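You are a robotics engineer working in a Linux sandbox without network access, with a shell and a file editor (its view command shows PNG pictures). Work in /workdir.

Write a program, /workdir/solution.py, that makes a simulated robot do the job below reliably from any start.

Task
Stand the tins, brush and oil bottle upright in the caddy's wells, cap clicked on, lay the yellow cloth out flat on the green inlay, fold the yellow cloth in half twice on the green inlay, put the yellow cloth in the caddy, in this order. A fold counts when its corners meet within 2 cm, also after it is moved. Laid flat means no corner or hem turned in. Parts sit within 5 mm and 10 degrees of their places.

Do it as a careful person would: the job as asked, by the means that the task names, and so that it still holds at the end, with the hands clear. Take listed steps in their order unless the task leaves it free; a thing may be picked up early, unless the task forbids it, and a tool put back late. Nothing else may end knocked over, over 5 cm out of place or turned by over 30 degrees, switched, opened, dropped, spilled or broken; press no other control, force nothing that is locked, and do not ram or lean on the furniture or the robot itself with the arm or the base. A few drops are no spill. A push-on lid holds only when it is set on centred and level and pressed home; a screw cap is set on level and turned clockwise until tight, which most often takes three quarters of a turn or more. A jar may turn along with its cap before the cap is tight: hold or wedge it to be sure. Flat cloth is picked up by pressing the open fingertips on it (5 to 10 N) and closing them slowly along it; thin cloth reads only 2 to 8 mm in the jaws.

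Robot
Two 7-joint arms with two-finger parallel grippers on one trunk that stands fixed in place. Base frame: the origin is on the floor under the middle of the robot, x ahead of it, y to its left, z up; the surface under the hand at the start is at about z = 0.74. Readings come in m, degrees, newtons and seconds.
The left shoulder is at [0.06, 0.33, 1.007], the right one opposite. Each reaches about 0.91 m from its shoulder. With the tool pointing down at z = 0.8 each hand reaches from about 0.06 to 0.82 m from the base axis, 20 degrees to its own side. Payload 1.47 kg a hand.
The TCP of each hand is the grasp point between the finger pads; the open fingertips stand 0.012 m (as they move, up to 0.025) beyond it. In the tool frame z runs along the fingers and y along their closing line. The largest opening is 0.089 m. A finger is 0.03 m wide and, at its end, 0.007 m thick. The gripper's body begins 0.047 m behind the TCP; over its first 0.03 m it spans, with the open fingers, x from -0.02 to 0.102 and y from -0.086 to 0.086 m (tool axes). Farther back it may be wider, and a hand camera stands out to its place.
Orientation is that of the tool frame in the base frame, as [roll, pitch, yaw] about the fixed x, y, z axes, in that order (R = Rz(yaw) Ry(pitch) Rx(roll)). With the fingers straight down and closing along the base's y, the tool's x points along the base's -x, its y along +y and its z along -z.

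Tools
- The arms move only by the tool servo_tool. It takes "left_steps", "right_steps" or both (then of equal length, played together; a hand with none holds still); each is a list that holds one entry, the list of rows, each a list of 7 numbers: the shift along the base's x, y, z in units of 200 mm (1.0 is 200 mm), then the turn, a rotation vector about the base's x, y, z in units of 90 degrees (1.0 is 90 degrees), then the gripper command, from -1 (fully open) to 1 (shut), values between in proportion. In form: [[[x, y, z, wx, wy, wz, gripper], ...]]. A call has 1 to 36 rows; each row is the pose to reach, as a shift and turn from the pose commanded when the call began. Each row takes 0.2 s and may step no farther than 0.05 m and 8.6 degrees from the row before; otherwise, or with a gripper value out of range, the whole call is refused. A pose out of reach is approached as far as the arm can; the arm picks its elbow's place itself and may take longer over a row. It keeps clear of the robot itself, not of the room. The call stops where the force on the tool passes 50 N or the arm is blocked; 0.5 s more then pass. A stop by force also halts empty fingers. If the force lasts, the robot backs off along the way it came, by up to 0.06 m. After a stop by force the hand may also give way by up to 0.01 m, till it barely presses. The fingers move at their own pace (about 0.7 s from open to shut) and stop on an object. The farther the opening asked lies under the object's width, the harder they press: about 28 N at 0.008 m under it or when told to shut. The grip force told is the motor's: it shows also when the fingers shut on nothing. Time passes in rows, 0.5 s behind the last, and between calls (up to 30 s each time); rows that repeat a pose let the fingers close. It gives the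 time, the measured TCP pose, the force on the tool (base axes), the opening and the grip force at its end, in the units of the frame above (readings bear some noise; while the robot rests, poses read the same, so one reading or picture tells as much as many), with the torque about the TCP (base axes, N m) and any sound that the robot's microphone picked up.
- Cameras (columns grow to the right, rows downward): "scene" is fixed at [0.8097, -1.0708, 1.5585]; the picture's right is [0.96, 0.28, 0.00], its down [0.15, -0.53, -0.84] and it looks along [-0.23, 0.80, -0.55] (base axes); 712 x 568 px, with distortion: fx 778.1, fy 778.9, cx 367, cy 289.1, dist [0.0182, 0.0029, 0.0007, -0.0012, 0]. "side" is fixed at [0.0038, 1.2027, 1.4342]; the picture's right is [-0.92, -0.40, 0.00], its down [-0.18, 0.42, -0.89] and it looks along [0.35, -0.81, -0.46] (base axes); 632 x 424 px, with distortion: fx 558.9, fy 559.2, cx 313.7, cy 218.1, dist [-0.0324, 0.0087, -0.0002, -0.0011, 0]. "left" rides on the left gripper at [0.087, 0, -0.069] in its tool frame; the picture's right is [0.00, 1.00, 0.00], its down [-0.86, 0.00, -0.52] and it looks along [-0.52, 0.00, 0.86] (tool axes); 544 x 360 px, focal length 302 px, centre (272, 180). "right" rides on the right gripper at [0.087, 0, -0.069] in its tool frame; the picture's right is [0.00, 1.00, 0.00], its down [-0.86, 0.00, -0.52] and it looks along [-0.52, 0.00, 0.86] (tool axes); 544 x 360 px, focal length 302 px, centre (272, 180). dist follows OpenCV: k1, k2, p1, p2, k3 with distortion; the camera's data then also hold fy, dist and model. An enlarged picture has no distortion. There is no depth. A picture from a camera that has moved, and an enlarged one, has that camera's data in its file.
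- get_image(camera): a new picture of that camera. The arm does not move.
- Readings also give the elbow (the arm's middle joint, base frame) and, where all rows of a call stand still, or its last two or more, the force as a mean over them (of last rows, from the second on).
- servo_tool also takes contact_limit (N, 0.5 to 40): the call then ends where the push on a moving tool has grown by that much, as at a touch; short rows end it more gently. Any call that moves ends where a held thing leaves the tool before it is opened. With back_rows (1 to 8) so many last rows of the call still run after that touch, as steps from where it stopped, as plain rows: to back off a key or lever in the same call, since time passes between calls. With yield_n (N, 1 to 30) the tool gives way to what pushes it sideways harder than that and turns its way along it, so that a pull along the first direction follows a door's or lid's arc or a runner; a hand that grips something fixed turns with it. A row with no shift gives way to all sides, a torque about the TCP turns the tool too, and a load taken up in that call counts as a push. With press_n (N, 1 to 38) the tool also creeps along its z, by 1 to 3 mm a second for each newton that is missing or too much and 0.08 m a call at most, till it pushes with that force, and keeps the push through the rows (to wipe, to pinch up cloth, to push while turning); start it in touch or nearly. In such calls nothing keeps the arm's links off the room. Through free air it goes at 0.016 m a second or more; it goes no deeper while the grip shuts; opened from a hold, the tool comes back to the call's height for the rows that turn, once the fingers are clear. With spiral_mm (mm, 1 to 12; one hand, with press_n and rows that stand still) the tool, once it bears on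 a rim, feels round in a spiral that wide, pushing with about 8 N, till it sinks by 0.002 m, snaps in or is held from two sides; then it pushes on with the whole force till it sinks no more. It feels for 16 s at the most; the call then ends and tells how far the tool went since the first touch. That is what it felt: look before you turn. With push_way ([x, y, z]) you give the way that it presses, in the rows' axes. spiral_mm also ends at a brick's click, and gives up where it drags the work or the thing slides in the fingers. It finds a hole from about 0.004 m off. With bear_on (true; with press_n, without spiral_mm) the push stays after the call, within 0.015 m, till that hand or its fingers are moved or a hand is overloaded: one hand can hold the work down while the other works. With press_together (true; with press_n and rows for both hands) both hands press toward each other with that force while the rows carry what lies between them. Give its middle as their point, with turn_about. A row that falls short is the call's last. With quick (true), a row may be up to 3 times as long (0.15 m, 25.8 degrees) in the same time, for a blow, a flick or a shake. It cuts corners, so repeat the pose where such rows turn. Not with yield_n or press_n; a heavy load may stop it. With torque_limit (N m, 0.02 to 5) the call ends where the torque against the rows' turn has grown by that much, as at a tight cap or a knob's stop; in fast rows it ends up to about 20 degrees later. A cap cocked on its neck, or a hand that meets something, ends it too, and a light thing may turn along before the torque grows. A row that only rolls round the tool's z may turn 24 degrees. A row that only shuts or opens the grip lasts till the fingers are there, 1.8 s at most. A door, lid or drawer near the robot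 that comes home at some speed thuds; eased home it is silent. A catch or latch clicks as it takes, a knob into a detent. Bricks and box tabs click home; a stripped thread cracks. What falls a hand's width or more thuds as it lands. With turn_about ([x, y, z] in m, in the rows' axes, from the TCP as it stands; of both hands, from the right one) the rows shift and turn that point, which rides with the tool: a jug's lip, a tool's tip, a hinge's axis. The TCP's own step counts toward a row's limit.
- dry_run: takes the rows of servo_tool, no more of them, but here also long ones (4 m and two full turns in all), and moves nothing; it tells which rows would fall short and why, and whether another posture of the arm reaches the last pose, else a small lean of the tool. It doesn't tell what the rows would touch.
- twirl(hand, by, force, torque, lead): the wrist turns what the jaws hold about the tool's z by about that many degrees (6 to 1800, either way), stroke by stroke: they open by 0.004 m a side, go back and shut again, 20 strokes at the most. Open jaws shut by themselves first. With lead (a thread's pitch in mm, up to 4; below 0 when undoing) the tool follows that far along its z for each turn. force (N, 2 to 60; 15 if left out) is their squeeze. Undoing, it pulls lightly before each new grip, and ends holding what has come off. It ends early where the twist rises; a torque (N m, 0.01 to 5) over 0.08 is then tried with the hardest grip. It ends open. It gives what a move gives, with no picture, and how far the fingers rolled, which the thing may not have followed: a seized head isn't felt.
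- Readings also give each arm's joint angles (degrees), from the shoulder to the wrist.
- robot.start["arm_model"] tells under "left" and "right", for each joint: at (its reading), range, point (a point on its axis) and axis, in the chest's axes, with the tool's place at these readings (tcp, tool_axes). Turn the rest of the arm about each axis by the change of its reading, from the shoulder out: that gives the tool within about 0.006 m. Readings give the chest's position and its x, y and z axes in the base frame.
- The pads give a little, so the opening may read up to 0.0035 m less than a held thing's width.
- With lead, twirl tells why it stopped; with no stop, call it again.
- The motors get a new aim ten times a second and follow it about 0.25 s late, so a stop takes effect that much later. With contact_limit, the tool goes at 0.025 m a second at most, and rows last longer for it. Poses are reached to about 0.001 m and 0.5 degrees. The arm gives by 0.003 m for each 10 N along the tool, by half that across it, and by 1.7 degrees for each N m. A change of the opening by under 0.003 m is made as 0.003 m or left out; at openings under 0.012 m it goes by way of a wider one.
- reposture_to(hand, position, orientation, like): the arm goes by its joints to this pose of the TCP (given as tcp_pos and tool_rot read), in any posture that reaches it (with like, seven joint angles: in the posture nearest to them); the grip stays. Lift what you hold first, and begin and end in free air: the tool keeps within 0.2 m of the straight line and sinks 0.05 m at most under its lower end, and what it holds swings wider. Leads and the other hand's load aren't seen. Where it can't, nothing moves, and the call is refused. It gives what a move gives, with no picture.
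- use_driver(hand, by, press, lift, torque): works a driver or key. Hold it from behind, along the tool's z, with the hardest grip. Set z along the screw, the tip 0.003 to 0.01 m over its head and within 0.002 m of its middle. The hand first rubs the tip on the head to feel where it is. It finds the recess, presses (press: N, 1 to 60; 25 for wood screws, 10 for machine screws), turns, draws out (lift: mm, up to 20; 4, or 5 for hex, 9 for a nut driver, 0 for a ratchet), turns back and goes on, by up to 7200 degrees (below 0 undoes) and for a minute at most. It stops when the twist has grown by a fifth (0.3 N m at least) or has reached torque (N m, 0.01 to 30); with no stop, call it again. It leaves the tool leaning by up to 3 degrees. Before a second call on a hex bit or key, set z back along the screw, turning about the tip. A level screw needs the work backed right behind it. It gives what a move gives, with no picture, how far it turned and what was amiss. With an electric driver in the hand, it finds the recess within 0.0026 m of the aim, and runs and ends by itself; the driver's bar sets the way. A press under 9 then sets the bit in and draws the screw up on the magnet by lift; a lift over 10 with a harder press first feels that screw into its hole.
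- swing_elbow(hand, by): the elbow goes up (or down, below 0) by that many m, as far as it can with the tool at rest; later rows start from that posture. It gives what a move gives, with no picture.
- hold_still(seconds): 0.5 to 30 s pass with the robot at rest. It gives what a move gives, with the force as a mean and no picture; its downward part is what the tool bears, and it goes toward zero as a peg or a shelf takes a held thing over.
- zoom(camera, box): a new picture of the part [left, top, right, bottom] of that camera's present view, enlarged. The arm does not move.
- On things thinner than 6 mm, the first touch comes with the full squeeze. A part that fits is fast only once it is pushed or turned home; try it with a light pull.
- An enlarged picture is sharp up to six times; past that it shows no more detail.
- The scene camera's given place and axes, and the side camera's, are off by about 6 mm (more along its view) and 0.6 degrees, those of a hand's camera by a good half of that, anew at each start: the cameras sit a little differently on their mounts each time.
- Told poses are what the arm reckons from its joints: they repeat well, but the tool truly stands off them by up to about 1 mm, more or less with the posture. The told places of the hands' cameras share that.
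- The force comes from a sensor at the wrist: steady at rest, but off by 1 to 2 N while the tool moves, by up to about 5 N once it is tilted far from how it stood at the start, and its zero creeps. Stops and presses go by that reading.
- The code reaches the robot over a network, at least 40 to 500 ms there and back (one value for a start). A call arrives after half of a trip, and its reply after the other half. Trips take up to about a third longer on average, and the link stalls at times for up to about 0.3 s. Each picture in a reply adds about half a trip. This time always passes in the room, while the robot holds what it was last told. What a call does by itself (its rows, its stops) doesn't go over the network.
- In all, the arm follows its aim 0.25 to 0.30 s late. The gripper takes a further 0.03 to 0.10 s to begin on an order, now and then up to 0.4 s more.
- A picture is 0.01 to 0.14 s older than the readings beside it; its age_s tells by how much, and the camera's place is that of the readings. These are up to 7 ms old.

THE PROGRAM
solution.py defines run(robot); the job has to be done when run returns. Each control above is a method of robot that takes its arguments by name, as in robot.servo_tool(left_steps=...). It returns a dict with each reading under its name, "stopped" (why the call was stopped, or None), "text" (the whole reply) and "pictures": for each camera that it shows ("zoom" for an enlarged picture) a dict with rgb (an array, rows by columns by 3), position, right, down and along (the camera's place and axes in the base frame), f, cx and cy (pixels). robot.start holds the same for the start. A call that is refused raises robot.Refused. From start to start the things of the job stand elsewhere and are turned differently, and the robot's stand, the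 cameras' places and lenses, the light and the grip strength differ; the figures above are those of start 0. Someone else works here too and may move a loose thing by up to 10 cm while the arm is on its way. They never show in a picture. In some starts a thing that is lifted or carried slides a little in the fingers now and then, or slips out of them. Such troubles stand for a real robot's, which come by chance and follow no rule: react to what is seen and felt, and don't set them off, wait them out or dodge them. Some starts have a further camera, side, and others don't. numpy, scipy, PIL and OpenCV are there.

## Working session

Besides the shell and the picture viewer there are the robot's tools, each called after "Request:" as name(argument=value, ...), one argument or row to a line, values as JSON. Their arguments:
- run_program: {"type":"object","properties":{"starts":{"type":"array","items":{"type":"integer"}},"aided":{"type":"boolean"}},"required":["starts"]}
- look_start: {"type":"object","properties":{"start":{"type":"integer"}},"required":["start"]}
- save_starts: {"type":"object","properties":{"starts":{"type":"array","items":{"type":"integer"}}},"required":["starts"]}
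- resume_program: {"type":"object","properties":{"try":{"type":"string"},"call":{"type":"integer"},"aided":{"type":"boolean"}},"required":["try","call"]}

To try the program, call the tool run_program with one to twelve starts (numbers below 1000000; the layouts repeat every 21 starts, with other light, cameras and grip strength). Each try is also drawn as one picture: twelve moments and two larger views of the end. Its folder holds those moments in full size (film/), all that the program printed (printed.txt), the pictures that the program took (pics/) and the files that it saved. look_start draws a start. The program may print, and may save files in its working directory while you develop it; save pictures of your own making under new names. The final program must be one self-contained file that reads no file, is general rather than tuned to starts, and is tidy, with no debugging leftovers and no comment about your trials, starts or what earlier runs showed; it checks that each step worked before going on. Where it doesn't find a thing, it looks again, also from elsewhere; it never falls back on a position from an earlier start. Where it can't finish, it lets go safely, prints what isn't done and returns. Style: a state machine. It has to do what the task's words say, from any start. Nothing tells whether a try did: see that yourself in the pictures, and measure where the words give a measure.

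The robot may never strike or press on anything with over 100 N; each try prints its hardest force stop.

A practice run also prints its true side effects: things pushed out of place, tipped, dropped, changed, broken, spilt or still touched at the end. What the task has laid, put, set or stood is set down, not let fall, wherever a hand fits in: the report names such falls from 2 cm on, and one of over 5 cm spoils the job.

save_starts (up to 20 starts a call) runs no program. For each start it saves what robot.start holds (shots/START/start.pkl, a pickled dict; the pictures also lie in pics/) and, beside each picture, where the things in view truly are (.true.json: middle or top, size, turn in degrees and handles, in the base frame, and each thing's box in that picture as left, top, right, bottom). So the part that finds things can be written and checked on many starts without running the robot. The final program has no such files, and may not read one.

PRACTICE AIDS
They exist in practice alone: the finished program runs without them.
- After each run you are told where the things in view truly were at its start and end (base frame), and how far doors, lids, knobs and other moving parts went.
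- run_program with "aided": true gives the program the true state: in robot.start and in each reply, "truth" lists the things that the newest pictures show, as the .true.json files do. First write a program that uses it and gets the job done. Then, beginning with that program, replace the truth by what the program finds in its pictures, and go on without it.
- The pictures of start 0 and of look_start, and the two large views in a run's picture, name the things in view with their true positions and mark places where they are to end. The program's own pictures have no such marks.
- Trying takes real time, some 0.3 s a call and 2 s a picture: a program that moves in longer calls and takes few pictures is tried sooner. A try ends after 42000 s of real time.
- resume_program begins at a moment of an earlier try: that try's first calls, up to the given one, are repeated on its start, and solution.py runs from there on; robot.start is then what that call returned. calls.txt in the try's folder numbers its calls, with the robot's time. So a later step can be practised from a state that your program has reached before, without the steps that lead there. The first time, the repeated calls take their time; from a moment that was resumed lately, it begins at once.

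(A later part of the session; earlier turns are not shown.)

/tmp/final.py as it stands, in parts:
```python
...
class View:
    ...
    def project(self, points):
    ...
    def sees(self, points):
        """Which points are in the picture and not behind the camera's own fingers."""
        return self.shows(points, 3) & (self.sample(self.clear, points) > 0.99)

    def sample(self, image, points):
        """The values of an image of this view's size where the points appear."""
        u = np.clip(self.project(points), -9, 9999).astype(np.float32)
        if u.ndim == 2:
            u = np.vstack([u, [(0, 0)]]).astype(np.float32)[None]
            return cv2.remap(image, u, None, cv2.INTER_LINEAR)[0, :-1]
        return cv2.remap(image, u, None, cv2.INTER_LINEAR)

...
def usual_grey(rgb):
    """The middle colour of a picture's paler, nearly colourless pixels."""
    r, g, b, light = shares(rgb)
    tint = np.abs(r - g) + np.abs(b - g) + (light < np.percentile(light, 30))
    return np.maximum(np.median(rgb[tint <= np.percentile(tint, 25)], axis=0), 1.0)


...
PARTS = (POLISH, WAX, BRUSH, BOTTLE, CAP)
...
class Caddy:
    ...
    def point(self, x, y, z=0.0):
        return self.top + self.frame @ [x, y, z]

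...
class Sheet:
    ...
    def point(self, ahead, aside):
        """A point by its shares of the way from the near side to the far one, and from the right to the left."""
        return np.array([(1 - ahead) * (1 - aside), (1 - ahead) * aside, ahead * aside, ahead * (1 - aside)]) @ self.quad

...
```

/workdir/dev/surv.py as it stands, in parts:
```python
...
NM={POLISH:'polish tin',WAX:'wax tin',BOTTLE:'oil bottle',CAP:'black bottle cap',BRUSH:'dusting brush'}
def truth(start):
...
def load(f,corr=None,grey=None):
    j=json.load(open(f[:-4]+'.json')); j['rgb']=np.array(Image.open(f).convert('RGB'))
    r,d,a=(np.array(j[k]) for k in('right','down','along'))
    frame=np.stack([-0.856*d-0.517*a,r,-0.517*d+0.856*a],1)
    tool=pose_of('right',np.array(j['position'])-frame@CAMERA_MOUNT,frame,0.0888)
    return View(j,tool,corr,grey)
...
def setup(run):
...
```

```bash
cd /workdir && cat src/65_stower.py
```

```text
# ----------------------------------------------------------------------------
# Finding, taking and putting the parts with the right hand
# ----------------------------------------------------------------------------

class Stower:
    def __init__(self, scout):
        self.scout, self.arms, self.eyes, self.room = scout, scout.arms, scout.eyes, scout.room
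        self.route = None

    def close_up(self, view, shape, place):
        return self.eyes.zoom("right", view, place[0] + (shape.rims(place) - place[0]) * (1 + 0.024 / shape.length))

    def survey(self, wanted):
        """Looks over the table from more and more places until the wanted part is made out;
        failing that, the likeliest place is kept for a close look."""
        room = self.room
        views, doubtful, loose = [], [], [shape for shape in PARTS if shape not in room.stowed]
        for k in range(len(Scout.LOOKOUTS)):
            view = self.scout.lookout(k)
            if view and not views and not self.scout.caddy_stands(view):
                self.scout.measure_caddy()
            views = views[-1:] + [view] if view else views
            if view is None or len(views) < 2:
                continue
            for shape in list(loose):
                found = self.candidates(shape, views)
                log('   survey', k, shape.name, [(round(f[0], 2), np.round(f[1][0], 3).tolist()) for f in found[:1]])  #DBG
                if found and found[0][0] > 0.5:
                    room.places[shape] = found[0][1]
                    loose.remove(shape)
                else:
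                    room.places.pop(shape, None)
                    doubtful += [f for f in found[:1] if shape is wanted and f[0] > 0.33]
            if wanted not in loose:
                return
        if not doubtful:
            raise Trouble(f"the {wanted.name} was not found")
        room.places[wanted] = max(doubtful, key=lambda f: f[0])[1]

    def candidates(self, shape, views):
        """Places where the part may be, best first, but for those in another part or in the dark of an empty well."""
        room, goal = self.room, self.room.goal(shape)
        wells = [room.caddy.well(owner) for owner in Caddy.WELLS if owner not in room.stowed] if shape is CAP else []
        found = [(likeness, place) for likeness, place in room.search(shape, views)
                 if all(other.distance(p, place[0]) > 0 for other, p in room.places.items() if other is not shape)
                 and all(norm((well - place[0])[:2]) > 0.012 for well in wells)]
        if shape is CAP and BOTTLE in room.stowed:
            found.append((min(CAP.likeness(view, goal[0][None], UP)[0] for view in views), goal))
        return sorted(found, key=lambda f: -f[0])

    def locate(self, shape, slants):
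        """Measures a part's place from close above; False if it is not about where it was last seen."""
        guess = self.room.places[shape][0]
        for _ in range(2):
            view = self.scout.view_of("right", guess, 0.23, slants)
            found = self.candidates(shape, [view]) if view else []
            if not found or found[0][0] < 0.4:
                return False
            best, (centre, _) = max(found, key=lambda f: f[0] - 0.5 * norm(f[1][0] - guess))
            if norm((centre - guess)[:2]) < 0.035:
                break
            guess = centre
        found = [f for f in found if f[0] > best - 0.35 and norm(f[1][0] - centre) < 0.045]
        close = self.eyes.zoom("right", view, centre + (shape.length / 2 + 0.018) * np.vstack([np.eye(3), -np.eye(3)]))
        fits = [(*shape.fit(place, [close], above=self.hidden_below(place)), likeness) for likeness, place in found]
        place, share, likeness = max(fits, key=lambda f: f[1] + 0.4 * f[2])
        log('   locate', shape.name, np.round(place[0], 4), np.round(place[1], 2), round(share, 2), round(likeness, 2)); logtruth(shape, place)  #DBG
        if share < (0.2 if likeness > 0.95 and standing(place[1]) else 0.5):
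            return False
        self.room.places[shape] = self.open_end_down(place, close) if shape is CAP else place
        return self.others_in_place(view, shape)

    def hidden_below(self, place):
        caddy = self.room.caddy
        in_block = (np.abs(caddy.local(place[0])[:2]) < caddy.HALF).all() and not caddy.over_tray(place[0])
        return caddy.top[2] if in_block else 0.0

    def others_in_place(self, view, shape):
        """Whether the taller loose parts that the picture shows are still where they were."""
        return all(other.likeness(view, centre[None], axis)[0] > 0.15
                   for other, (centre, axis) in self.room.places.items()
                   if other is not shape and other not in self.room.stowed and other.half_height(axis) > 0.012
                   and view.sees(other.rims((centre, axis))).all())

    def open_end_down(self, place, top_view):
        """The cap's place with its axis from the open end to the closed one, found by looking into its ends."""
        centre, axis = place

        def hollowness(view, end):
            (middle, way), share = CAP.fit((centre, -end), [view], RESTING, 0.003)
            face, light = middle - way * CAP.length / 2, view.rgb.astype(np.float32).mean(-1) + 2
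            inner, rim = (np.median(view.sample(light, face + ring((0, 0, 0), r, 24)[0] @ frame_about(way).T))
                          for r in (0.004, 0.0077))
            log('   hollow', np.round(end, 2), round(inner / rim, 2), round(share, 2))  #DBG
            return (0.75 - inner / rim) * (share > 0.4)

        if standing(axis):
            return centre, -UP if hollowness(top_view, UP) > 0 else UP
        evidence = 0.5 * (CAP.fit(place, [top_view])[1] - CAP.fit((centre, -axis), [top_view])[1])
        log('   chamfer', round(evidence, 2))  #DBG
        for sign in (1, -1) if evidence > 0 else (-1, 1):
            end = -sign * axis
            view = abs(evidence) < 0.3 and self.scout.view_of("right", centre, 0.25, (55, 45),
                                                              azimuth(end) + np.array([0, 20, -20]))
            if view:
                evidence += sign * hollowness(self.close_up(view, CAP, place), end)
        return centre, axis if evidence > 0 else -axis

    def plan(self, shape):
        """Whether there is a way for the part to its goal, or first into the tray, lying or standing so that it can go on."""
        room, start, goal = self.room, self.room.places[shape], self.room.goal(shape)
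        planner = Planner(room, shape)

        def route_to(place, mouth):
            for _, width, take, put in planner.grips(start, place)[:10]:
                way = planner.way(start, moved(take, opening=width), moved(put, opening=width), mouth)
                if way and self.arms.can_follow({"right": [way[0], take] + way + [put]}):
                    return Route(width, take, way, put, start, place)
            return None

        route = route_to(goal, room.goal(BOTTLE)[0][2] + BOTTLE.length / 2 if shape is CAP else room.caddy.top[2])
        if route is None:
            for place in planner.stopovers(start, goal)[:6]:
                route = route or route_to(place, room.caddy.top[2])
        route and log('   route', shape.name, 'take', np.round(route.take, 3).tolist(), 'put', np.round(route.put, 3).tolist(), 'way z', [round(float(q[2]), 3) for q in route.way], np.round(route.goal[1], 2))  #DBG
        self.route = route
        return route is not None

    def nudge(self, shape):
        """Draws a part that cannot be taken where it lies toward more room, with the shut fingertips on top of it."""
        room, arms, (centre, axis) = self.room, self.arms, self.room.places[shape]
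        top, options = centre + shape.half_height(axis) * UP, []
        bearing = max(range(0, 360, 15), key=lambda a: room.clearance(centre + at(0.03 * heading(a), 0.03), without=shape)
                      + 0.3 * (room.caddy.over_tray(centre + at(0.04 * heading(a), 0)) == room.caddy.over_tray(centre)))
        way = at(heading(bearing), 0)
        for face, lean in itertools.product(range(-135, 136, 15), (0, 12, 24)):
            q = by_tip("right", top, face, -lean * way[:2])
            q = moved(q, UP * (top[2] - lowest(q)))
            gap = min(room.clearance(*hand_spheres(moved(q, by)), without=shape) for by in (0 * UP, 0.03 * UP, 0.022 * way))
            options += [(strain("right", q) + lean / 20 - 200 * min(gap, 0.01), q)] * (gap > 0.002)
        if shape.half_height(axis) > 0.025 or not options:
            raise Trouble(f"no way was found to carry the {shape.name}")
        q = min(options, key=lambda o: o[0])[1]
        log('   NUDGE', bearing, q.round(3))  #DBG
        self.scout.travel({"right": moved(q, 0.012 * UP)})
        arms.move({"right": [moved(q, -0.004 * UP)]}, step=0.003, contact_limit=2.5)
        arms.move({"right": [moved(arms.pose("right"), 0.022 * way)]}, step=0.003)
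        arms.shift("right", 0.04 * UP, step=0.01)

    def holds(self):
        return (self.route is not None and self.arms.opening["right"] < self.route.width
                and -0.005 < self.arms.width("right") - self.route.width < 0.004)

    def pick(self, shape):
        """Takes the part after a last look at it; returns its place in the tool's axes."""
        arms, route = self.arms, self.route
        top = shape.rims(route.start)[:, 2].max()
        self.scout.travel({"right": moved(route.take, UP * (top + 0.016 - lowest(route.take)))})
        close = self.close_up(self.eyes.look("right"), shape, route.start)
        place, share = shape.fit(route.start, [close], above=self.hidden_below(route.start))
        off = at((place[0] - route.start[0])[:2], 0)
        log('   hover', np.round(off * 1000, 1), round(np.degrees(np.arccos(min(1, place[1] @ route.start[1]))), 1), round(share, 2))  #DBG
        if share < (0.4 if norm(off) < 0.003 else 0.6) or place[1] @ route.start[1] < 0.99:
            raise Trouble(f"the {shape.name} has moved")
        off *= 0.5 if norm(off) < 0.0025 else 1
        take = moved(route.take, off)
        arms.move({"right": [moved(arms.pose("right"), off), take]}, step=0.005, contact_limit=5)
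        if arms.pose("right")[2] > take[2] + 0.003:
            raise Trouble(f"the fingers met something at the {shape.name}")
        arms.move({"right": [moved(take, opening=route.width - 0.008)] * 2})
        if not self.holds():
            raise Trouble(f"the jaws missed the {shape.name}")
        del self.room.places[shape]
        frame = arms.frame("right")
        return (route.start[0] + off - arms.read("right", "tcp_pos")) @ frame, route.start[1] @ frame

    def carry(self, shape):
        way = [moved(q, opening=self.arms.opening["right"]) for q in self.route.way]
        self.arms.go({"right": way[:1] * 2 + way[1:]}, step=0.025, turn=6)
        if not self.holds():
            raise Trouble(f"the {shape.name} has slipped out")

    def held_place(self, held):
        frame = self.arms.frame("right")
        return self.arms.read("right", "tcp_pos") + frame @ held[0], frame @ held[1]

    def regard_held(self, shape, held):
        """The part's place in the tool's axes as the camera shows it now."""
        frame, place = self.arms.frame("right"), self.held_place(held)
        close = self.close_up(self.eyes.look("right"), shape, place)
        seen, share = shape.fit(place, [close], (0.004, 0.0002, 0.006, 0.002, 0.12, 0.002), 0.008, frame)
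        shift, tilt = seen[0] - place[0], np.degrees(np.arccos(min(1, seen[1] @ place[1])))
        log('   held', np.round(shift @ frame * 1000, 1), round(tilt, 1), round(share, 2)); logtruth(shape, place); logtruth(shape, seen)  #DBG
        if share < 0.5 or (norm(shift) < 0.002 and tilt < 3):
            return held
        return (seen[0] - self.arms.read("right", "tcp_pos")) @ frame, seen[1] @ frame

    def pose_for(self, held, goal):
        """The pose near the present one that has the held part at the goal."""
        now, (_, axis) = self.arms.pose("right"), self.held_place(held)
        frame = turning(np.cross(axis, goal[1])) @ self.arms.frame("right")
        face, lean = face_and_lean(frame, now[3])
        return pose(goal[0] - frame @ held[0], face, lean, now[6])

    def lower(self, put):
        """Goes down to a pose until the part bears; returns how far above the pose it came to rest."""
        arms = self.arms
        arms.move({"right": [moved(put, z=arms.pose("right")[2])]}, step=0.005)
        arms.move({"right": [moved(put, -0.0015 * UP)]}, step=0.004, contact_limit=4)
        return arms.pose("right")[2] - put[2]

    def put(self, shape, held, goal):
        """Lowers the held part onto the goal; a broad one feels its way into its well if it lands on the rim."""
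        arms, put, in_tray = self.arms, self.pose_for(held, goal), self.room.caddy.over_tray(goal[0])
        short = self.lower(put)
        log('   put short', round(short * 1000, 1))  #DBG
        for width in (4, 7) if shape.hold.width > 0.02 and not in_tray else ():
            if short > 0.009 and self.holds():
                arms.move({"right": [arms.pose("right")] * 2}, press_n=8, push_way=[0, 0, -1], spiral_mm=width)
                if arms.pose("right")[2] - put[2] < short - 0.0015:
                    self.lower(moved(arms.pose("right"), z=put[2]))
                short = arms.pose("right")[2] - put[2]
                log('   spiral short', round(short * 1000, 1))  #DBG
        if not self.holds():
            raise Trouble(f"the {shape.name} has slipped out")
        if short > (0.018 if in_tray else 0.009):
            raise Trouble(f"the {shape.name} does not go home")
        self.let_go()
        self.room.places[shape] = goal

    def let_go(self):
        """Opens the jaws a little and draws them straight up."""
        arms = self.arms
        here = moved(arms.pose("right"), opening=max(arms.opening["right"], arms.width("right") + 0.012))
        arms.move({"right": [here, here]})
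        self.route = None
        arms.go({"right": [moved(here, 0.012 * UP), moved(here, UP * max(0.02, self.room.table + 0.11 - lowest(here)))]},
                step=0.02)

    def put_back(self):
        """Takes what the hand holds back the way it came, and sets it down where it was taken."""
        now = self.arms.pose("right")
        way = [moved(q, 0.008 * UP, opening=now[6]) for q in self.route.way]
        nearest = min(range(len(way)), key=lambda k: norm((way[k] - now)[:2]))
        self.arms.go({"right": [moved(now, z=max(now[2], way[nearest][2]))] + way[nearest::-1]}, step=0.025, turn=6)
        self.lower(moved(self.route.take, -0.004 * UP, opening=now[6]))
        self.let_go()

    def is_home(self, shape, slants=(35, 20, -25)):
        """Looks whether the part stands upright at its goal, with the caddy where it was."""
        goal = self.room.goal(shape)
        view = self.scout.view_of("right", goal[0], 0.24, slants)
        if view is None:
            return False
        spread = (0.003, 0.003, 0.003 if shape is CAP else 0.0005, 0.05, 0.05, 0.05)
        (centre, axis), share = shape.fit(goal, [self.close_up(view, shape, goal)], spread, above=self.hidden_below(goal))
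        log('   CHECK', np.round((centre - goal[0]) * 1000, 1), np.round(axis, 3), share); logtruth(shape, (centre, axis))  #DBG
        return (share > 0.5 and norm(centre - goal[0]) < 0.0045 and axis[2] > np.cos(np.radians(8))
                and self.scout.caddy_stands(view, 0.3, 0.005))

    def press_cap(self):
        """Presses the cap with the shut fingertips, harder and harder, until it is heard to snap."""
        arms, top = self.arms, self.room.goal(CAP)[0] + UP * CAP.length / 2
        over = by_tip("right", top + 0.015 * UP, 0.0)
        self.scout.travel({"right": over})
        if not arms.move({"right": [moved(over, -0.022 * UP)]}, step=0.003, contact_limit=3):
            raise Trouble("the fingers did not meet the cap")
        before = arms.snaps
        for force in (10, 19, 28, 38, 38):
            if arms.snaps == before:
                eased = moved(arms.pose("right"), at(np.clip(0.0005 * arms.force("right")[:2], -0.003, 0.003), 0))
                arms.move({"right": [eased] * 6}, press_n=force, push_way=[0, 0, -1])
        arms.shift("right", 0.05 * UP)
        return arms.snaps > before
```

```bash
cd /workdir && cat src/55_scout.py src/90_job.py
```

```text
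# ----------------------------------------------------------------------------
# Looking about with the hands' cameras
# ----------------------------------------------------------------------------

class Scout:
    PARKED = {"left": pose((0.36, 0.38, 1.08)), "right": pose((0.36, -0.38, 1.08))}
    LOOKOUTS = (((0.55, -0.27), 90), ((0.47, -0.2), 0), ((0.42, -0.33), -90),
                ((0.5, 0.0), 60), ((0.72, -0.3), 0), ((0.7, 0.0), 20))
    MOUNTING = (0.003, 0.003, 0.006, 0.006, 0.006, 0.006)

    def __init__(self, arms, eyes, room):
        self.arms, self.eyes, self.room = arms, eyes, room

    def way_to(self, goals, height=0.11, via=None):
        """The stations that take one or both hands to poses, over the top of everything on the table."""
        def raised(q):
            return moved(q, UP * max(0, self.room.table + height - lowest(q)))

        starts = {h: self.arms.pose(h) for h in goals}
        stations = [{h: raised(poses[h]) for h in goals} for poses in (starts, via, goals) if poses]
        stations[0] = {h: drawn_in(h, q) for h, q in stations[0].items()}
        way = stations[:1] * 2 if any(stations[0][h][2] > starts[h][2] + 0.005 for h in goals) else []
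        for a, b in zip(stations, stations[1:]):
            count = max(int(max(norm(b[h][:3] - a[h][:3]) / 0.13, norm(b[h][3:6] - a[h][3:6]) / 40)) + 1 for h in goals)
            way += [{h: drawn_in(h, raised(a[h] + (b[h] - a[h]) * k / count)) for h in goals} for k in range(1, count)]
            way += [b]
        if any(stations[-1][h][2] > goals[h][2] for h in goals):
            way += [stations[-1], goals]
        return way

    def travel(self, goals, height=0.11):
        self.arms.go(by_hand(self.way_to(goals, height)))
        for hand, q in goals.items():
            if q[6] == WIDE and lowest(q) > self.room.table + 0.25 and self.arms.is_wound_up(hand):
                self.arms.reposture(hand)

    def park(self, *hands):
        self.travel({h: self.PARKED[h] for h in hands})

    def view_of(self, hand, target, distance, slants=(0, -15, -30), faces=range(-135, 136, 15)):
        """Goes to the handiest pose that looks at the target and takes a picture; None if there is none."""
        now, options = self.arms.pose(hand), []
        for (rank, slant), face in itertools.product(enumerate(slants), faces):
            q = viewing(target, distance, wrap(face), slant)
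            q[2] += max(0, self.room.table + 0.105 - lowest(q))
            options.append((strain(hand, q) + rank + abs(q[3] - now[3]) / 400 + abs(q[3]) / 300, q))
        for _, q in sorted((o for o in options if o[0] < np.inf), key=lambda o: o[0])[:3]:
            try:
                self.travel({hand: q})
            except Trouble:
                continue
            return self.eyes.look(hand)
        return None

    def lookout(self, k):
        xy, face = self.LOOKOUTS[k]
        return self.view_of("right", at(xy, self.room.table), 0.48, (0,), (face, face / 2))

    def find_caddy(self):
        """Looks until the caddy shows by its colour, or else by its edges near where it was last measured;
        returns it with the picture."""
        room, views = self.room, []
        for view in filter(None, map(self.lookout, range(len(self.LOOKOUTS)))):
            caddy = Caddy.find(view, room.table, room.stowed)
            if caddy:
                return caddy, view
            views.append(view)
        for view in views if room.caddy else ():
            caddy, share, _ = room.caddy.fit([view], 0.012, room.stowed)
            if share > 0.45:
                return caddy, view
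        raise Trouble("the caddy was not found")

    def measure_caddy(self):
        """Measures the caddy's place from several sides; the first time, also the table's height
        and the right camera's mounting error."""
        room = self.room
        caddy, first = self.find_caddy()
        views = [self.view_of("right", caddy.point(0, -0.07), 0.27, slants, faces)
                 for slants, faces in (((31, 15), (130, 110)), ((0,), (0,)), ((31, 15), (-130, -110)))]
        views = [first] + [view for view in views if view]
        known = "right" in self.eyes.correction
        spread = None if known else (0.014, 0.014, 0.008, 0.05) + self.MOUNTING
        caddy, share, correction = caddy.fit(views, 0.014, room.stowed, spread)
        log('   caddy', caddy.top, caddy.yaw, share, correction)  #DBG
        if share < 0.5 or len(views) < 3:
            raise Trouble("the views of the caddy do not agree")
        room.set_caddy(caddy)
        if not known:
            room.table = caddy.top[2] - caddy.HEIGHT
            self.adjust("right", correction, first)

    def calibrate_left(self):
        """Learns the left camera's mounting error from views of the caddy."""
        caddy = self.room.caddy
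        faces = outward("left", caddy.top) + np.array([0, -15, 15])
        views = [self.view_of("left", caddy.point(0, 0.03), distance, (-20, -30, -40, -50), faces)
                 for distance in (0.45, 0.3)]
        views = [view for view in views if view]
        if views:
            _, share, correction = caddy.fit(views, 0.014, self.room.stowed, (0.0002,) * 4 + self.MOUNTING)
            log('   left', len(views), share, correction)  #DBG
            if share > 0.3:
                return self.adjust("left", correction, views[0])
        raise Trouble("the left camera does not find the caddy where the right one did")

    def adjust(self, hand, correction, view):
        """Keeps a camera's mounting error, and the colour that it gives the table beside the caddy."""
        caddy = self.room.caddy
        beside = np.array([caddy.point(x, y, -caddy.HEIGHT) for x in (-0.2, -0.17, -0.145, 0.145, 0.17, 0.2)
                           for y in np.linspace(-0.12, 0.12, 13)])
        self.eyes.grey[hand] = np.median(view.sample(view.rgb, beside[view.sees(beside)]), axis=0)
        self.eyes.correction[hand] = correction

    def caddy_stands(self, view, least=0.45, slack=0.003):
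        """Whether the picture shows the caddy where it was measured."""
        caddy, share, _ = self.room.caddy.fit([view], 0.004, self.room.stowed)
        log('   caddy check', np.round((caddy.top - self.room.caddy.top) * 1000, 1), round(caddy.yaw - self.room.caddy.yaw, 2), round(share, 2))  #DBG
        return share > least and norm(caddy.top - self.room.caddy.top) < slack


# ----------------------------------------------------------------------------
# The job, as a state machine: each state does one step, checks it and names the next state
# ----------------------------------------------------------------------------

class Job:
    SETBACKS, CLOTH_SETBACKS, TAKES, ROUNDS = 14, 40, 16, 80
    PATIENCE = 38000
    SLANTS = ((0, -15, -30), (-15, -30, 0), (15, 0, -30))
    BITES = (0.023, 0.02, 0.016)
    MISFIT = {1: 0.016, 2: 0.015}

    def __init__(self, robot):
        self.arms, self.room = Arms(robot), Room()
        self.scout = Scout(self.arms, Eyes(self.arms), self.room)
        self.stower, self.folder = Stower(self.scout), Folder(self.scout)
        self.setbacks, self.takes, self.tries = (collections.Counter() for _ in range(3))
        self.part = self.held = self.sheet = None
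        self.clicked = self.was_flat = self.done = False
        self.folds = self.rounds = self.ledge = 0
        self.unflat = []
        self.began = time.monotonic()

    def run(self):
        state = self.get_ready
        while state:
            log('=====', state.__name__, self.part and self.part.name, _N[0])  #DBG
            self.tries[state] += 1
            try:
                state = state()
            except (Trouble, ValueError) as trouble:
                state = self.recover(state, trouble)

    def recover(self, state, trouble):
        """Empties the hands and takes the job up again by looking, unless this step has failed too often."""
        print(f"Setback: {trouble}")
        log('TROUBLE', trouble)  #DBG
        self.setbacks.update((self.part, state))
        try:
            for hand in HANDS:
                self.arms.unlock(hand)
            if self.stower.holds():
                self.stower.put_back()
            elif self.stower.route:
                self.stower.let_go()
            elif self.folder.inlay:
                self.folder.bring_back()
            self.arms.part()
        except Trouble as more:
            print(f"Setback: {more}")
        if self.setbacks[self.part] > (self.SETBACKS if self.part else self.CLOTH_SETBACKS):
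            return self.finish
        if self.room.caddy is None:
            return self.get_ready
        if self.part:
            return self.search_part
        return self.look_at_cloth if self.folder.inlay else self.find_inlay

    def get_ready(self):
        self.scout.travel({"left": Scout.PARKED["left"], "right": viewing((0.5, -0.27, self.room.table), 0.48, 90)})
        self.scout.measure_caddy()
        return self.next_part

    # The tins, the brush, the bottle and its cap

    def next_part(self):
        self.part = next((shape for shape in PARTS if shape not in self.room.stowed), None)
        if self.part is None:
            return self.find_inlay
        return self.locate_part if self.part in self.room.places else self.search_part

    def search_part(self):
        self.stower.survey(self.part)
        return self.locate_part

    def locate_part(self):
        if not self.stower.locate(self.part, self.SLANTS[self.setbacks[self.part] % 3]):
            raise Trouble(f"the {self.part.name} or a thing near it is not where it was seen")
        (centre, axis), goal = self.room.places[self.part], self.room.goal(self.part)
        return self.check_part if norm(centre - goal[0]) < 0.004 and axis[2] > 0.98 else self.take_part

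    def take_part(self):
        self.takes[self.part] += 1
        if self.takes[self.part] > self.TAKES:
            return self.finish
        if not self.stower.plan(self.part):
            return self.free_part
        self.held = self.stower.pick(self.part)
        return self.carry_part

    def free_part(self):
        self.stower.nudge(self.part)
        return self.search_part

    def carry_part(self):
        self.stower.carry(self.part)
        self.held = self.stower.regard_held(self.part, self.held)
        return self.put_part

    def put_part(self):
        goal = self.stower.route.goal
        self.stower.put(self.part, self.held, goal)
        return self.locate_part if self.room.caddy.over_tray(goal[0]) else self.check_part

    def check_part(self):
        if not self.stower.is_home(self.part):
            self.scout.measure_caddy()
            if not self.stower.is_home(self.part, (-25, 20)):
                raise Trouble(f"the {self.part.name} does not stand in its place")
        if self.part is CAP and not self.clicked:
            return self.click_cap
        self.room.stowed.append(self.part)
        return self.next_part

    def click_cap(self):
        self.clicked = self.stower.press_cap()
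        if not self.clicked:
            raise Trouble("the cap was not heard to click")
        return self.check_part

    # The cloth

    def find_inlay(self):
        self.scout.park("right")
        self.scout.calibrate_left()
        self.folder.find_inlay()
        return self.look_at_cloth

    def look_at_cloth(self):
        """Checks the last step on the cloth, and goes back as far as is needed if it did not work."""
        sheet = self.sheet = self.folder.look()
        while self.folds and sheet.misfit(self.folds) > self.MISFIT[self.folds]:
            self.folds -= 1
        if self.rounds > self.ROUNDS or time.monotonic() - self.began > self.PATIENCE:
            return self.finish
        if self.folds == 1 and self.tries[self.fold_cloth_again] > 2 or self.tries[self.stow_cloth] > 5:
            self.folds = 0
        if self.folds == 2 and self.room.caddy.over_tray(at(sheet.middle, 0)):
            return self.check_cloth
        if self.folds == 2:
            return self.stow_cloth if self.tries[self.press_cloth] else self.press_cloth
        return self.fold_cloth_again if self.folds == 1 else self.judge_cloth

    def judge_cloth(self):
        """What the unfolded cloth needs to lie flat and square on the inlay."""
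        sheet, overhang = self.sheet, self.folder.inlay.overhang(self.sheet.border)
        laid_out = sheet.area > 0.96 * LONG * SHORT and sheet.length() > sheet.width()
        if not self.tries[self.settle_cloth] and (overhang[0] > 0.018 or laid_out and overhang.max() > 0.002):
            return self.settle_cloth
        self.was_flat &= sheet.area > 0.85 * LONG * SHORT
        if laid_out and overhang.max() < 0.008:
            creased = self.folder.creased
            if sheet.flat:
                self.was_flat, self.unflat = True, []
            prepared = creased["far"] or self.setbacks[self.crease_cloth] > 5
            if prepared and self.was_flat and sheet.foldable and self.tries[self.fold_cloth] < 4:
                return self.square_cloth if abs(sheet.skew) > 0.003 and self.tries[self.square_cloth] < 2 else self.fold_cloth
            if not creased["near"] and max(sheet.shortfalls()[2:4]) < 0.008 and self.tries[self.crease_cloth] < 2:
                return self.crease_cloth
        return self.spread_cloth

    def spread_cloth(self):
        """Lays the cloth out anew: by two corners, by a hem that keeps standing up,
        or by one corner where it lies doubled or gets no more open."""
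        self.rounds += 1
        self.tries.clear()
        self.unflat.append(self.sheet)
        areas = [sheet.area / (LONG * SHORT) for sheet in self.unflat]
        stuck = len(areas) > 3 and np.ptp(areas[-3:]) < 0.04 and areas[-1] < 0.92
        if stuck or self.sheet.doubled or len(areas) > 10:
            self.unflat = []
            self.folder.shake_out(self.sheet)
        elif sum(sheet.hemmed for sheet in self.unflat[-4:]) == 4 and areas[-1] > areas[-2]:
            self.unflat = []
            self.folder.unhem(self.sheet)
        else:
            self.folder.spread(self.sheet)
        return self.look_at_cloth

    def settle_cloth(self):
        self.folder.settle(self.sheet)
        return self.look_at_cloth

    def crease_cloth(self):
        self.folder.crease(self.sheet)
        return self.look_at_cloth

    def square_cloth(self):
        self.folder.square(self.sheet)
        return self.look_at_cloth

    def pinch_force(self, state):
        """A light press, under which the layers stay together; a firmer one each time that it has not held."""
        self.rounds += self.tries[state] > 1
        return min(3 + 1.5 * self.tries[state], 10)

    def fold_cloth(self):
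        self.folds = 1
        self.folder.fold_first(self.sheet, self.pinch_force(self.fold_cloth) + 1)
        return self.look_at_cloth

    def fold_cloth_again(self):
        self.folds = 2
        self.folder.fold_second(self.sheet, self.pinch_force(self.fold_cloth_again))
        return self.look_at_cloth

    def press_cloth(self):
        self.folder.press_corners(self.sheet)
        return self.look_at_cloth

    def stow_cloth(self):
        self.scout.park("left")
        if not self.scout.caddy_stands(self.folder.view_tray()):
            self.scout.measure_caddy()
            return self.look_at_cloth
        tries = self.tries[self.stow_cloth]
        taken = self.folder.stow(self.sheet, self.BITES[tries % 3], 4 + self.pinch_force(self.stow_cloth) / 4, tries < 4)
        return self.check_cloth if taken else self.look_at_cloth

    def check_cloth(self):
        self.sheet, self.ledge = self.folder.in_tray()
        fits = self.sheet is not None and self.sheet.misfit(2, 0.01) < self.MISFIT[2]
        if fits and self.ledge > 0.009 and self.tries[self.smooth_cloth] < 3:
            return self.smooth_cloth
        self.done = fits and self.ledge < 0.0135
        self.folds = 0
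        return self.finish if self.done else self.look_at_cloth

    def smooth_cloth(self):
        self.folder.smooth(self.sheet, self.ledge, 1.5 + 2.5 * self.tries[self.smooth_cloth])
        return self.check_cloth

    def finish(self):
        """Clears the hands and tells what is left undone."""
        with contextlib.suppress(Trouble):
            self.scout.park(*HANDS)
        undone = [f"the {shape.name} is not in its place" for shape in PARTS if shape not in self.room.stowed]
        undone += ["the cloth is not folded and in the caddy"] * (not self.done)
        print("Not done: " + "; ".join(undone) + "." if undone else "The job is done.")


def run(robot):
    truth0(robot)  #DBG
    Job(robot).run()
```

```bash
cd /workdir && cat src/40_shapes.py; cat dev/final.sh dev/mk.sh dev/rigid.py
```

```text
# ----------------------------------------------------------------------------
# The tins, the brush, the bottle and its cap: turned shapes with coloured bands
# ----------------------------------------------------------------------------

Grasp = collections.namedtuple("Grasp", "width top aslant across")
RESTING = (0.01, 0.01, 0.0002, 0.001, 0.001, 0.25)


def standing(axis):
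    return abs(axis[2]) > 0.7


def frame_about(axis):
    first = unit(np.cross(axis, [0.3, 0.5, 0.7]))
    return np.stack([first, np.cross(axis, first), axis], 1)


def beyond(excess):
    """The signed distance to a box, from how far a point lies beyond each pair of its faces."""
    return np.linalg.norm(np.maximum(excess, 0), axis=-1) + np.minimum(excess.max(-1), 0)


class Shape:
    """A solid of revolution. Its profile runs from the middle of the foot to the middle of the top,
    as (height, radius, colour of the stretch that ends there) in mm. Its place is (centre, axis).
    hold gives its width in the jaws and the heights where they take it: from the top, aslant, across."""

    def __init__(self, name, profile, hold):
        self.name = name
        self.hold = hold
        self.length = max(row[0] for row in profile) / 1000
        self.heights = np.array([0] + [row[0] for row in profile]) / 1000 - self.length / 2
        self.radii = np.array([0] + [row[1] for row in profile]) / 1000
        self.colours = [row[2] for row in profile]
        self.radius = self.radii.max()
        ends = list(zip(self.heights, self.radii))
        self.lying_height, self.lying_rise = max(((r * t - u * s) / (t - s), (u - r) / (t - s))
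                                                 for s, r in ends if s < 0 for t, u in ends if t > 0)

    def lying(self, yaw):
        """The axis when the shape lies on its side with its top toward the yaw."""
        return unit(at(heading(yaw), self.lying_rise))

    def resting_axes(self):
        on_end = [UP] if self.length > 2 * self.hold.width else [UP, -UP]
        return on_end + [self.lying(yaw) for yaw in range(0, 360, 15)]

    def stretches(self):
        """Each stretch of the profile: its ends (height, radius), its outward normal and its colour."""
        ends = np.stack([self.heights, self.radii], 1)
        return [(a, b, across(unit(b - a)), colour) for a, b, colour in zip(ends, ends[1:], self.colours)]

    def skin(self):
        """Points of the surface in the shape's own axes, with their normals, areas and colours."""
        out = ring((0, 0, 0), 1, 14)[0]
        rows = []
        for a, b, n, colour in self.stretches():
            count = int(np.ceil(norm(b - a) / 0.007))
            for s, r in np.linspace(a, b, 2 * count + 1)[1::2]:
                rows += [(s * UP + r * o, n[0] * UP + n[1] * o, r * norm(b - a) / count, colour) for o in out]
        return [np.array(column) for column in zip(*rows)]

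    def likeness(self, view, centres, axis):
        """How well the picture's colours suit the shape at each centre: 1 is all of it and nothing round it."""
        points, normals, areas, colours = self.skin
        frame = frame_about(axis)
        facing = normals @ frame.T @ unit(view.position - centres.mean(0))
        beside = points + 0.004 * normals
        rim = ((np.abs(facing) < 0.3)
               & ((np.linalg.norm(beside[:, :2], axis=1) > self.radius) | (np.abs(beside[:, 2]) > self.length / 2)))
        known = np.isin(colours, list(view.colours))
        score = np.zeros(len(centres))
        for offsets, weights, sign in ((points, areas * np.maximum(facing - 0.2, 0), 1), (beside, areas * rim, -0.8)):
            total = (weights * known).sum() + 0.6 * (weights * ~known).sum() + 1e-12
            for colour in set(colours[known & (weights > 0)]):
                chosen = (colours == colour) & (weights > 0)
                values = view.sample(view.colours[colour], centres[:, None] + offsets[chosen] @ frame.T)
                score += sign * values @ weights[chosen] / total
        return score

    def half_height(self, axis):
        return self.length / 2 if standing(axis) else self.lying_height

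    def distance(self, place, points):
        """From each point to the cylinders that enclose the shape's stretches."""
        along = (points - place[0]) @ place[1]
        off = np.linalg.norm(points - place[0] - along[..., None] * place[1], axis=-1)
        along, off = along[..., None], off[..., None]
        return beyond(np.stack([np.maximum(self.heights[:-1] - along, along - self.heights[1:]),
                                off - np.maximum(self.radii[:-1], self.radii[1:])], -1)).min(-1)

    def rims(self, place):
        """Points round the shape's widest cylinder."""
        points = np.vstack([ring(s * self.length * UP, self.radius, 12)[0] for s in (-0.5, -0.17, 0.17, 0.5)])
        return place[0] + points @ frame_about(place[1]).T

    def edges(self, place, eye):
        """Points and tangents of the outline and of the bands' borders, as seen from the eye."""
        centre, axis = place
        height = (eye - centre) @ axis
        toward = eye - centre - height * axis + 1e-6 * np.cross(axis, [0.3, 0.5, 0.7])
        off, toward = norm(toward), unit(toward)
        aside = np.cross(axis, toward)
        points, tangents = [], []
        stretches = self.stretches()
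        for (_, (s, r), before, colour), (_, _, after, next_colour) in zip(stretches, stretches[1:]):
            a = np.linspace(0, 2 * np.pi, int(r * 2400) + 8, endpoint=False)
            facing = [n[0] * (height - s) + n[1] * (off * np.cos(a) - r) > 0 for n in (before, after)]
            convex = before[0] * after[1] - before[1] * after[0] < 0
            a = a[(convex & (facing[0] != facing[1])) | ((colour != next_colour) & facing[0] & facing[1])]
            out = np.outer(np.cos(a), toward) + np.outer(np.sin(a), aside)
            points.append(centre + s * axis + r * out)
            tangents.append(np.cross(axis, out))
        for (s0, r0), (s1, r1), n, _ in stretches:
            cosine = (n[1] * r0 - n[0] * (height - s0)) / (n[1] * off + 1e-12)
            if abs(cosine) < 0.95 and s1 - s0 > 0.003:
                for sign in (-1, 1):
                    out = cosine * toward + sign * np.sqrt(1 - cosine ** 2) * aside
                    p, t = line(s0 * axis + r0 * out, s1 * axis + r1 * out, int((s1 - s0) * 450) + 3)
                    points.append(centre + p[1:-1])
                    tangents.append(t[1:-1])
        return np.vstack(points), np.vstack(tangents)

    def fit(self, place, views, spread=RESTING, slide=0.006, frame=np.eye(3), above=0.0):
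        """The place that suits the pictures' edges, and how well. spread tells how free the shift along
        and the turn about the frame's axes are; what lies under the height `above` is hidden."""
        centre, axis = place

        def turn(x):
            return turning(frame @ x[3:])

        def edges(x, view):
            middle = centre + frame @ x[:3]
            points, tangents = self.edges((middle, turn(x) @ axis), view.position)
            shown = points[:, 2] >= min(above, points[:, 2].max())
            return (points[shown] - middle) @ turn(x), tangents[shown]

        x, share = fit_edges(views, edges, lambda x, _, p: centre + frame @ x[:3] + p @ turn(x).T, spread, slide)
        return (centre + frame @ x[:3], turn(x) @ axis), share


POLISH = Shape("polish tin", [(0, 24, "grey"), (5, 24, "grey"), (30.4, 24, "cream"), (33.5, 24.2, "grey"),
                              (43, 24.2, "red"), (44, 23.2, "red"), (44, 0, "red")], Grasp(0.047, 0.027, 0.032, 0.022))
WAX = Shape("wax tin", [(0, 19.7, "grey"), (7.4, 19.7, "grey"), (32.5, 19.7, "yellow"), (35.6, 19.9, "grey"),
                        (44, 19.9, "cream"), (45, 18.9, "cream"), (45, 0, "cream")], Grasp(0.039, 0.027, 0.032, 0.022))
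BRUSH = Shape("brush", [(0, 6, "blue"), (1, 7.1, "blue"), (52.5, 7.1, "blue"), (64.7, 7.2, "steel"),
                        (81.3, 9.4, "tan"), (87, 8.2, "tan"), (87, 0, "tan")], Grasp(0.014, 0.05, 0.051, 0.034))
BOTTLE = Shape("oil bottle", [(0, 15.6, "yellow"), (22.2, 15.6, "yellow"), (50.8, 15.6, "cream"),
                              (55.3, 15.6, "yellow"), (62.5, 11.8, "yellow"), (67.9, 6, "yellow"), (72.3, 6, "yellow"),
                              (83.6, 2.1, "yellow"), (83.6, 0, "yellow")], Grasp(0.03, 0.031, 0.042, 0.03))
CAP = Shape("bottle cap", [(0, 6.3, "hole"), (0, 9, "black"), (21, 9, "black"), (22, 8, "black"), (22, 0, "black")],
            Grasp(0.018, 0.008, 0.014, 0.011))
CAP_SEAT = 0.067
PARTS = (POLISH, WAX, BRUSH, BOTTLE, CAP)
#!/bin/bash
cd /workdir; cat src/*.py | grep -v '#DBG' > /tmp/final.py; python3 -c "import ast;ast.parse(open('/tmp/final.py').read())"
#!/bin/bash
cd /workdir; cat src/*.py dev/debug.py "$@" > solution.py; python3 -c "import ast;ast.parse(open('solution.py').read())"
class Lab(Job):
    def find_inlay(self): return self.finish
def run(robot):
    truth0(robot); J=Lab(robot); J.run(); print(int(_time.time()-_T0))
```

```bash
cd /workdir && dev/final.sh && cat > /tmp/g88.py <<'E'
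import sys; sys.path.insert(0,'/workdir/dev')
from surv import *
run=[os.path.basename(d) for d in glob.glob('/workdir/runs/120_*88')][0]
room,sc,corr,grey,l0,l1=setup(run)
fs=sorted(glob.glob('/workdir/runs/'+run+'/pics/*_right.png'))[1:10]
caddy=room.caddy
beside=np.array([caddy.point(x,y,-caddy.HEIGHT) for x in (-0.2,-0.17,-0.145,0.145,0.17,0.2) for y in np.linspace(-0.12,0.12,13)])
ims=[]
for f in fs:
    v=load(f,corr); s=v.sees(beside); im=v.rgb.copy()
    for u in v.project(beside[s]): cv2.circle(im,(int(u[0]),int(u[1])),2,(255,0,0),-1)
    print(os.path.basename(f),s.sum(),np.median(v.sample(v.rgb,beside[s]),axis=0) if s.any() else None, usual_grey(v.rgb))
    ims.append(im)
Image.fromarray(np.vstack([np.hstack(ims[i:i+3]) for i in (0,3,6)])).save('/tmp/a.png')
print(caddy.top,caddy.yaw)
for n in range(21):
    T=truth(n); c=np.array(T['caddyT']['top'])
    print(n,c[:2].round(2),[ (np.array(T[NM[s]]['centre'])[:2]-c[:2]).round(2).tolist() for s in PARTS])
E
python3 /tmp/g88.py
```

```text
008_right.png 69 [109. 112. 115.] [162. 162. 160.]
012_right.png 39 [102. 105. 106.] [165. 164. 163.]
016_right.png 63 [105. 120. 124.] [177. 177. 176.]
020_right.png 51 [101. 107. 111.] [125. 125. 123.]
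024_right.png 40 [ 97.5 102.5 105.5] [115. 115. 112.]
028_right.png 64 [100.5 108.5 112. ] [101. 103. 102.]
032_right.png 70 [100.5 101.  103.5] [148. 148. 147.]
034_right.png 39 [109. 111. 112.] [173. 173. 172.]
037_right.png 34 [109.5 107.5 109. ] [170. 170. 169.]
[ 0.64841518 -0.21952527  0.76704672] 0.09134427962943248
0 [ 0.65 -0.24] [[-0.21, 0.05], [-0.22, -0.03], [-0.17, 0.24], [-0.21, -0.1], [-0.16, -0.14]]
1 [ 0.65 -0.14] [[-0.2, 0.02], [-0.17, -0.1], [-0.18, 0.19], [-0.19, -0.18], [-0.24, -0.1]]
2 [ 0.7  -0.24] [[-0.19, 0.03], [-0.18, -0.1], [-0.17, 0.14], [-0.23, -0.16], [-0.16, -0.17]]
3 [ 0.65 -0.29] [[-0.17, -0.0], [-0.2, -0.18], [-0.11, 0.21], [-0.17, -0.09], [-0.23, -0.09]]
4 [ 0.65 -0.19] [[-0.19, 0.06], [-0.2, -0.02], [-0.18, 0.24], [-0.18, -0.13], [-0.18, -0.18]]
5 [ 0.7  -0.29] [[-0.21, 0.04], [-0.24, -0.04], [-0.2, 0.14], [-0.17, -0.06], [-0.19, -0.17]]
6 [ 0.65 -0.29] [[-0.19, -0.0], [-0.18, -0.15], [-0.08, 0.2], [-0.2, -0.07], [-0.26, -0.1]]
7 [ 0.65 -0.29] [[-0.21, 0.06], [-0.17, -0.01], [-0.15, 0.22], [-0.22, -0.16], [-0.2, -0.08]]
8 [ 0.6  -0.19] [[-0.19, 0.06], [-0.2, -0.03], [-0.16, 0.24], [-0.2, -0.12], [-0.19, -0.17]]
9 [ 0.55 -0.24] [[-0.19, 0.05], [-0.22, -0.13], [-0.09, 0.17], [-0.22, -0.06], [-0.22, -0.2]]
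10 [ 0.55 -0.29] [[-0.18, 0.03], [-0.2, -0.08], [-0.15, 0.22], [-0.24, 0.04], [-0.24, -0.15]]
11 [ 0.7  -0.29] [[-0.17, 0.06], [-0.2, -0.03], [-0.07, 0.18], [-0.2, -0.1], [-0.15, -0.09]]
12 [ 0.6  -0.29] [[-0.21, 0.07], [-0.19, -0.01], [-0.12, 0.17], [-0.2, -0.13], [-0.25, -0.02]]
13 [ 0.65 -0.19] [[-0.18, 0.01], [-0.24, -0.1], [-0.14, 0.23], [-0.18, -0.09], [-0.22, -0.19]]
14 [ 0.6  -0.24] [[-0.2, 0.07], [-0.2, -0.12], [-0.19, 0.24], [-0.19, -0.18], [-0.25, 0.13]]
15 [ 0.7  -0.19] [[-0.21, 0.04], [-0.22, -0.07], [-0.08, 0.16], [-0.16, -0.1], [-0.21, -0.17]]
16 [ 0.65 -0.24] [[-0.19, 0.06], [-0.18, -0.14], [-0.17, 0.2], [-0.24, -0.15], [-0.19, -0.03]]
17 [ 0.55 -0.24] [[-0.23, 0.04], [-0.2, -0.14], [-0.15, 0.18], [-0.16, 0.04], [-0.2, -0.06]]
18 [ 0.65 -0.29] [[-0.21, 0.06], [-0.18, -0.12], [-0.17, 0.23], [-0.22, -0.19], [-0.16, -0.01]]
19 [ 0.65 -0.14] [[-0.18, 0.0], [-0.19, -0.15], [-0.19, 0.14], [-0.18, -0.08], [-0.24, -0.01]]
20 [ 0.55 -0.24] [[-0.21, 0.04], [-0.23, -0.05], [-0.08, 0.16], [-0.16, -0.08], [-0.24, -0.15]]
```

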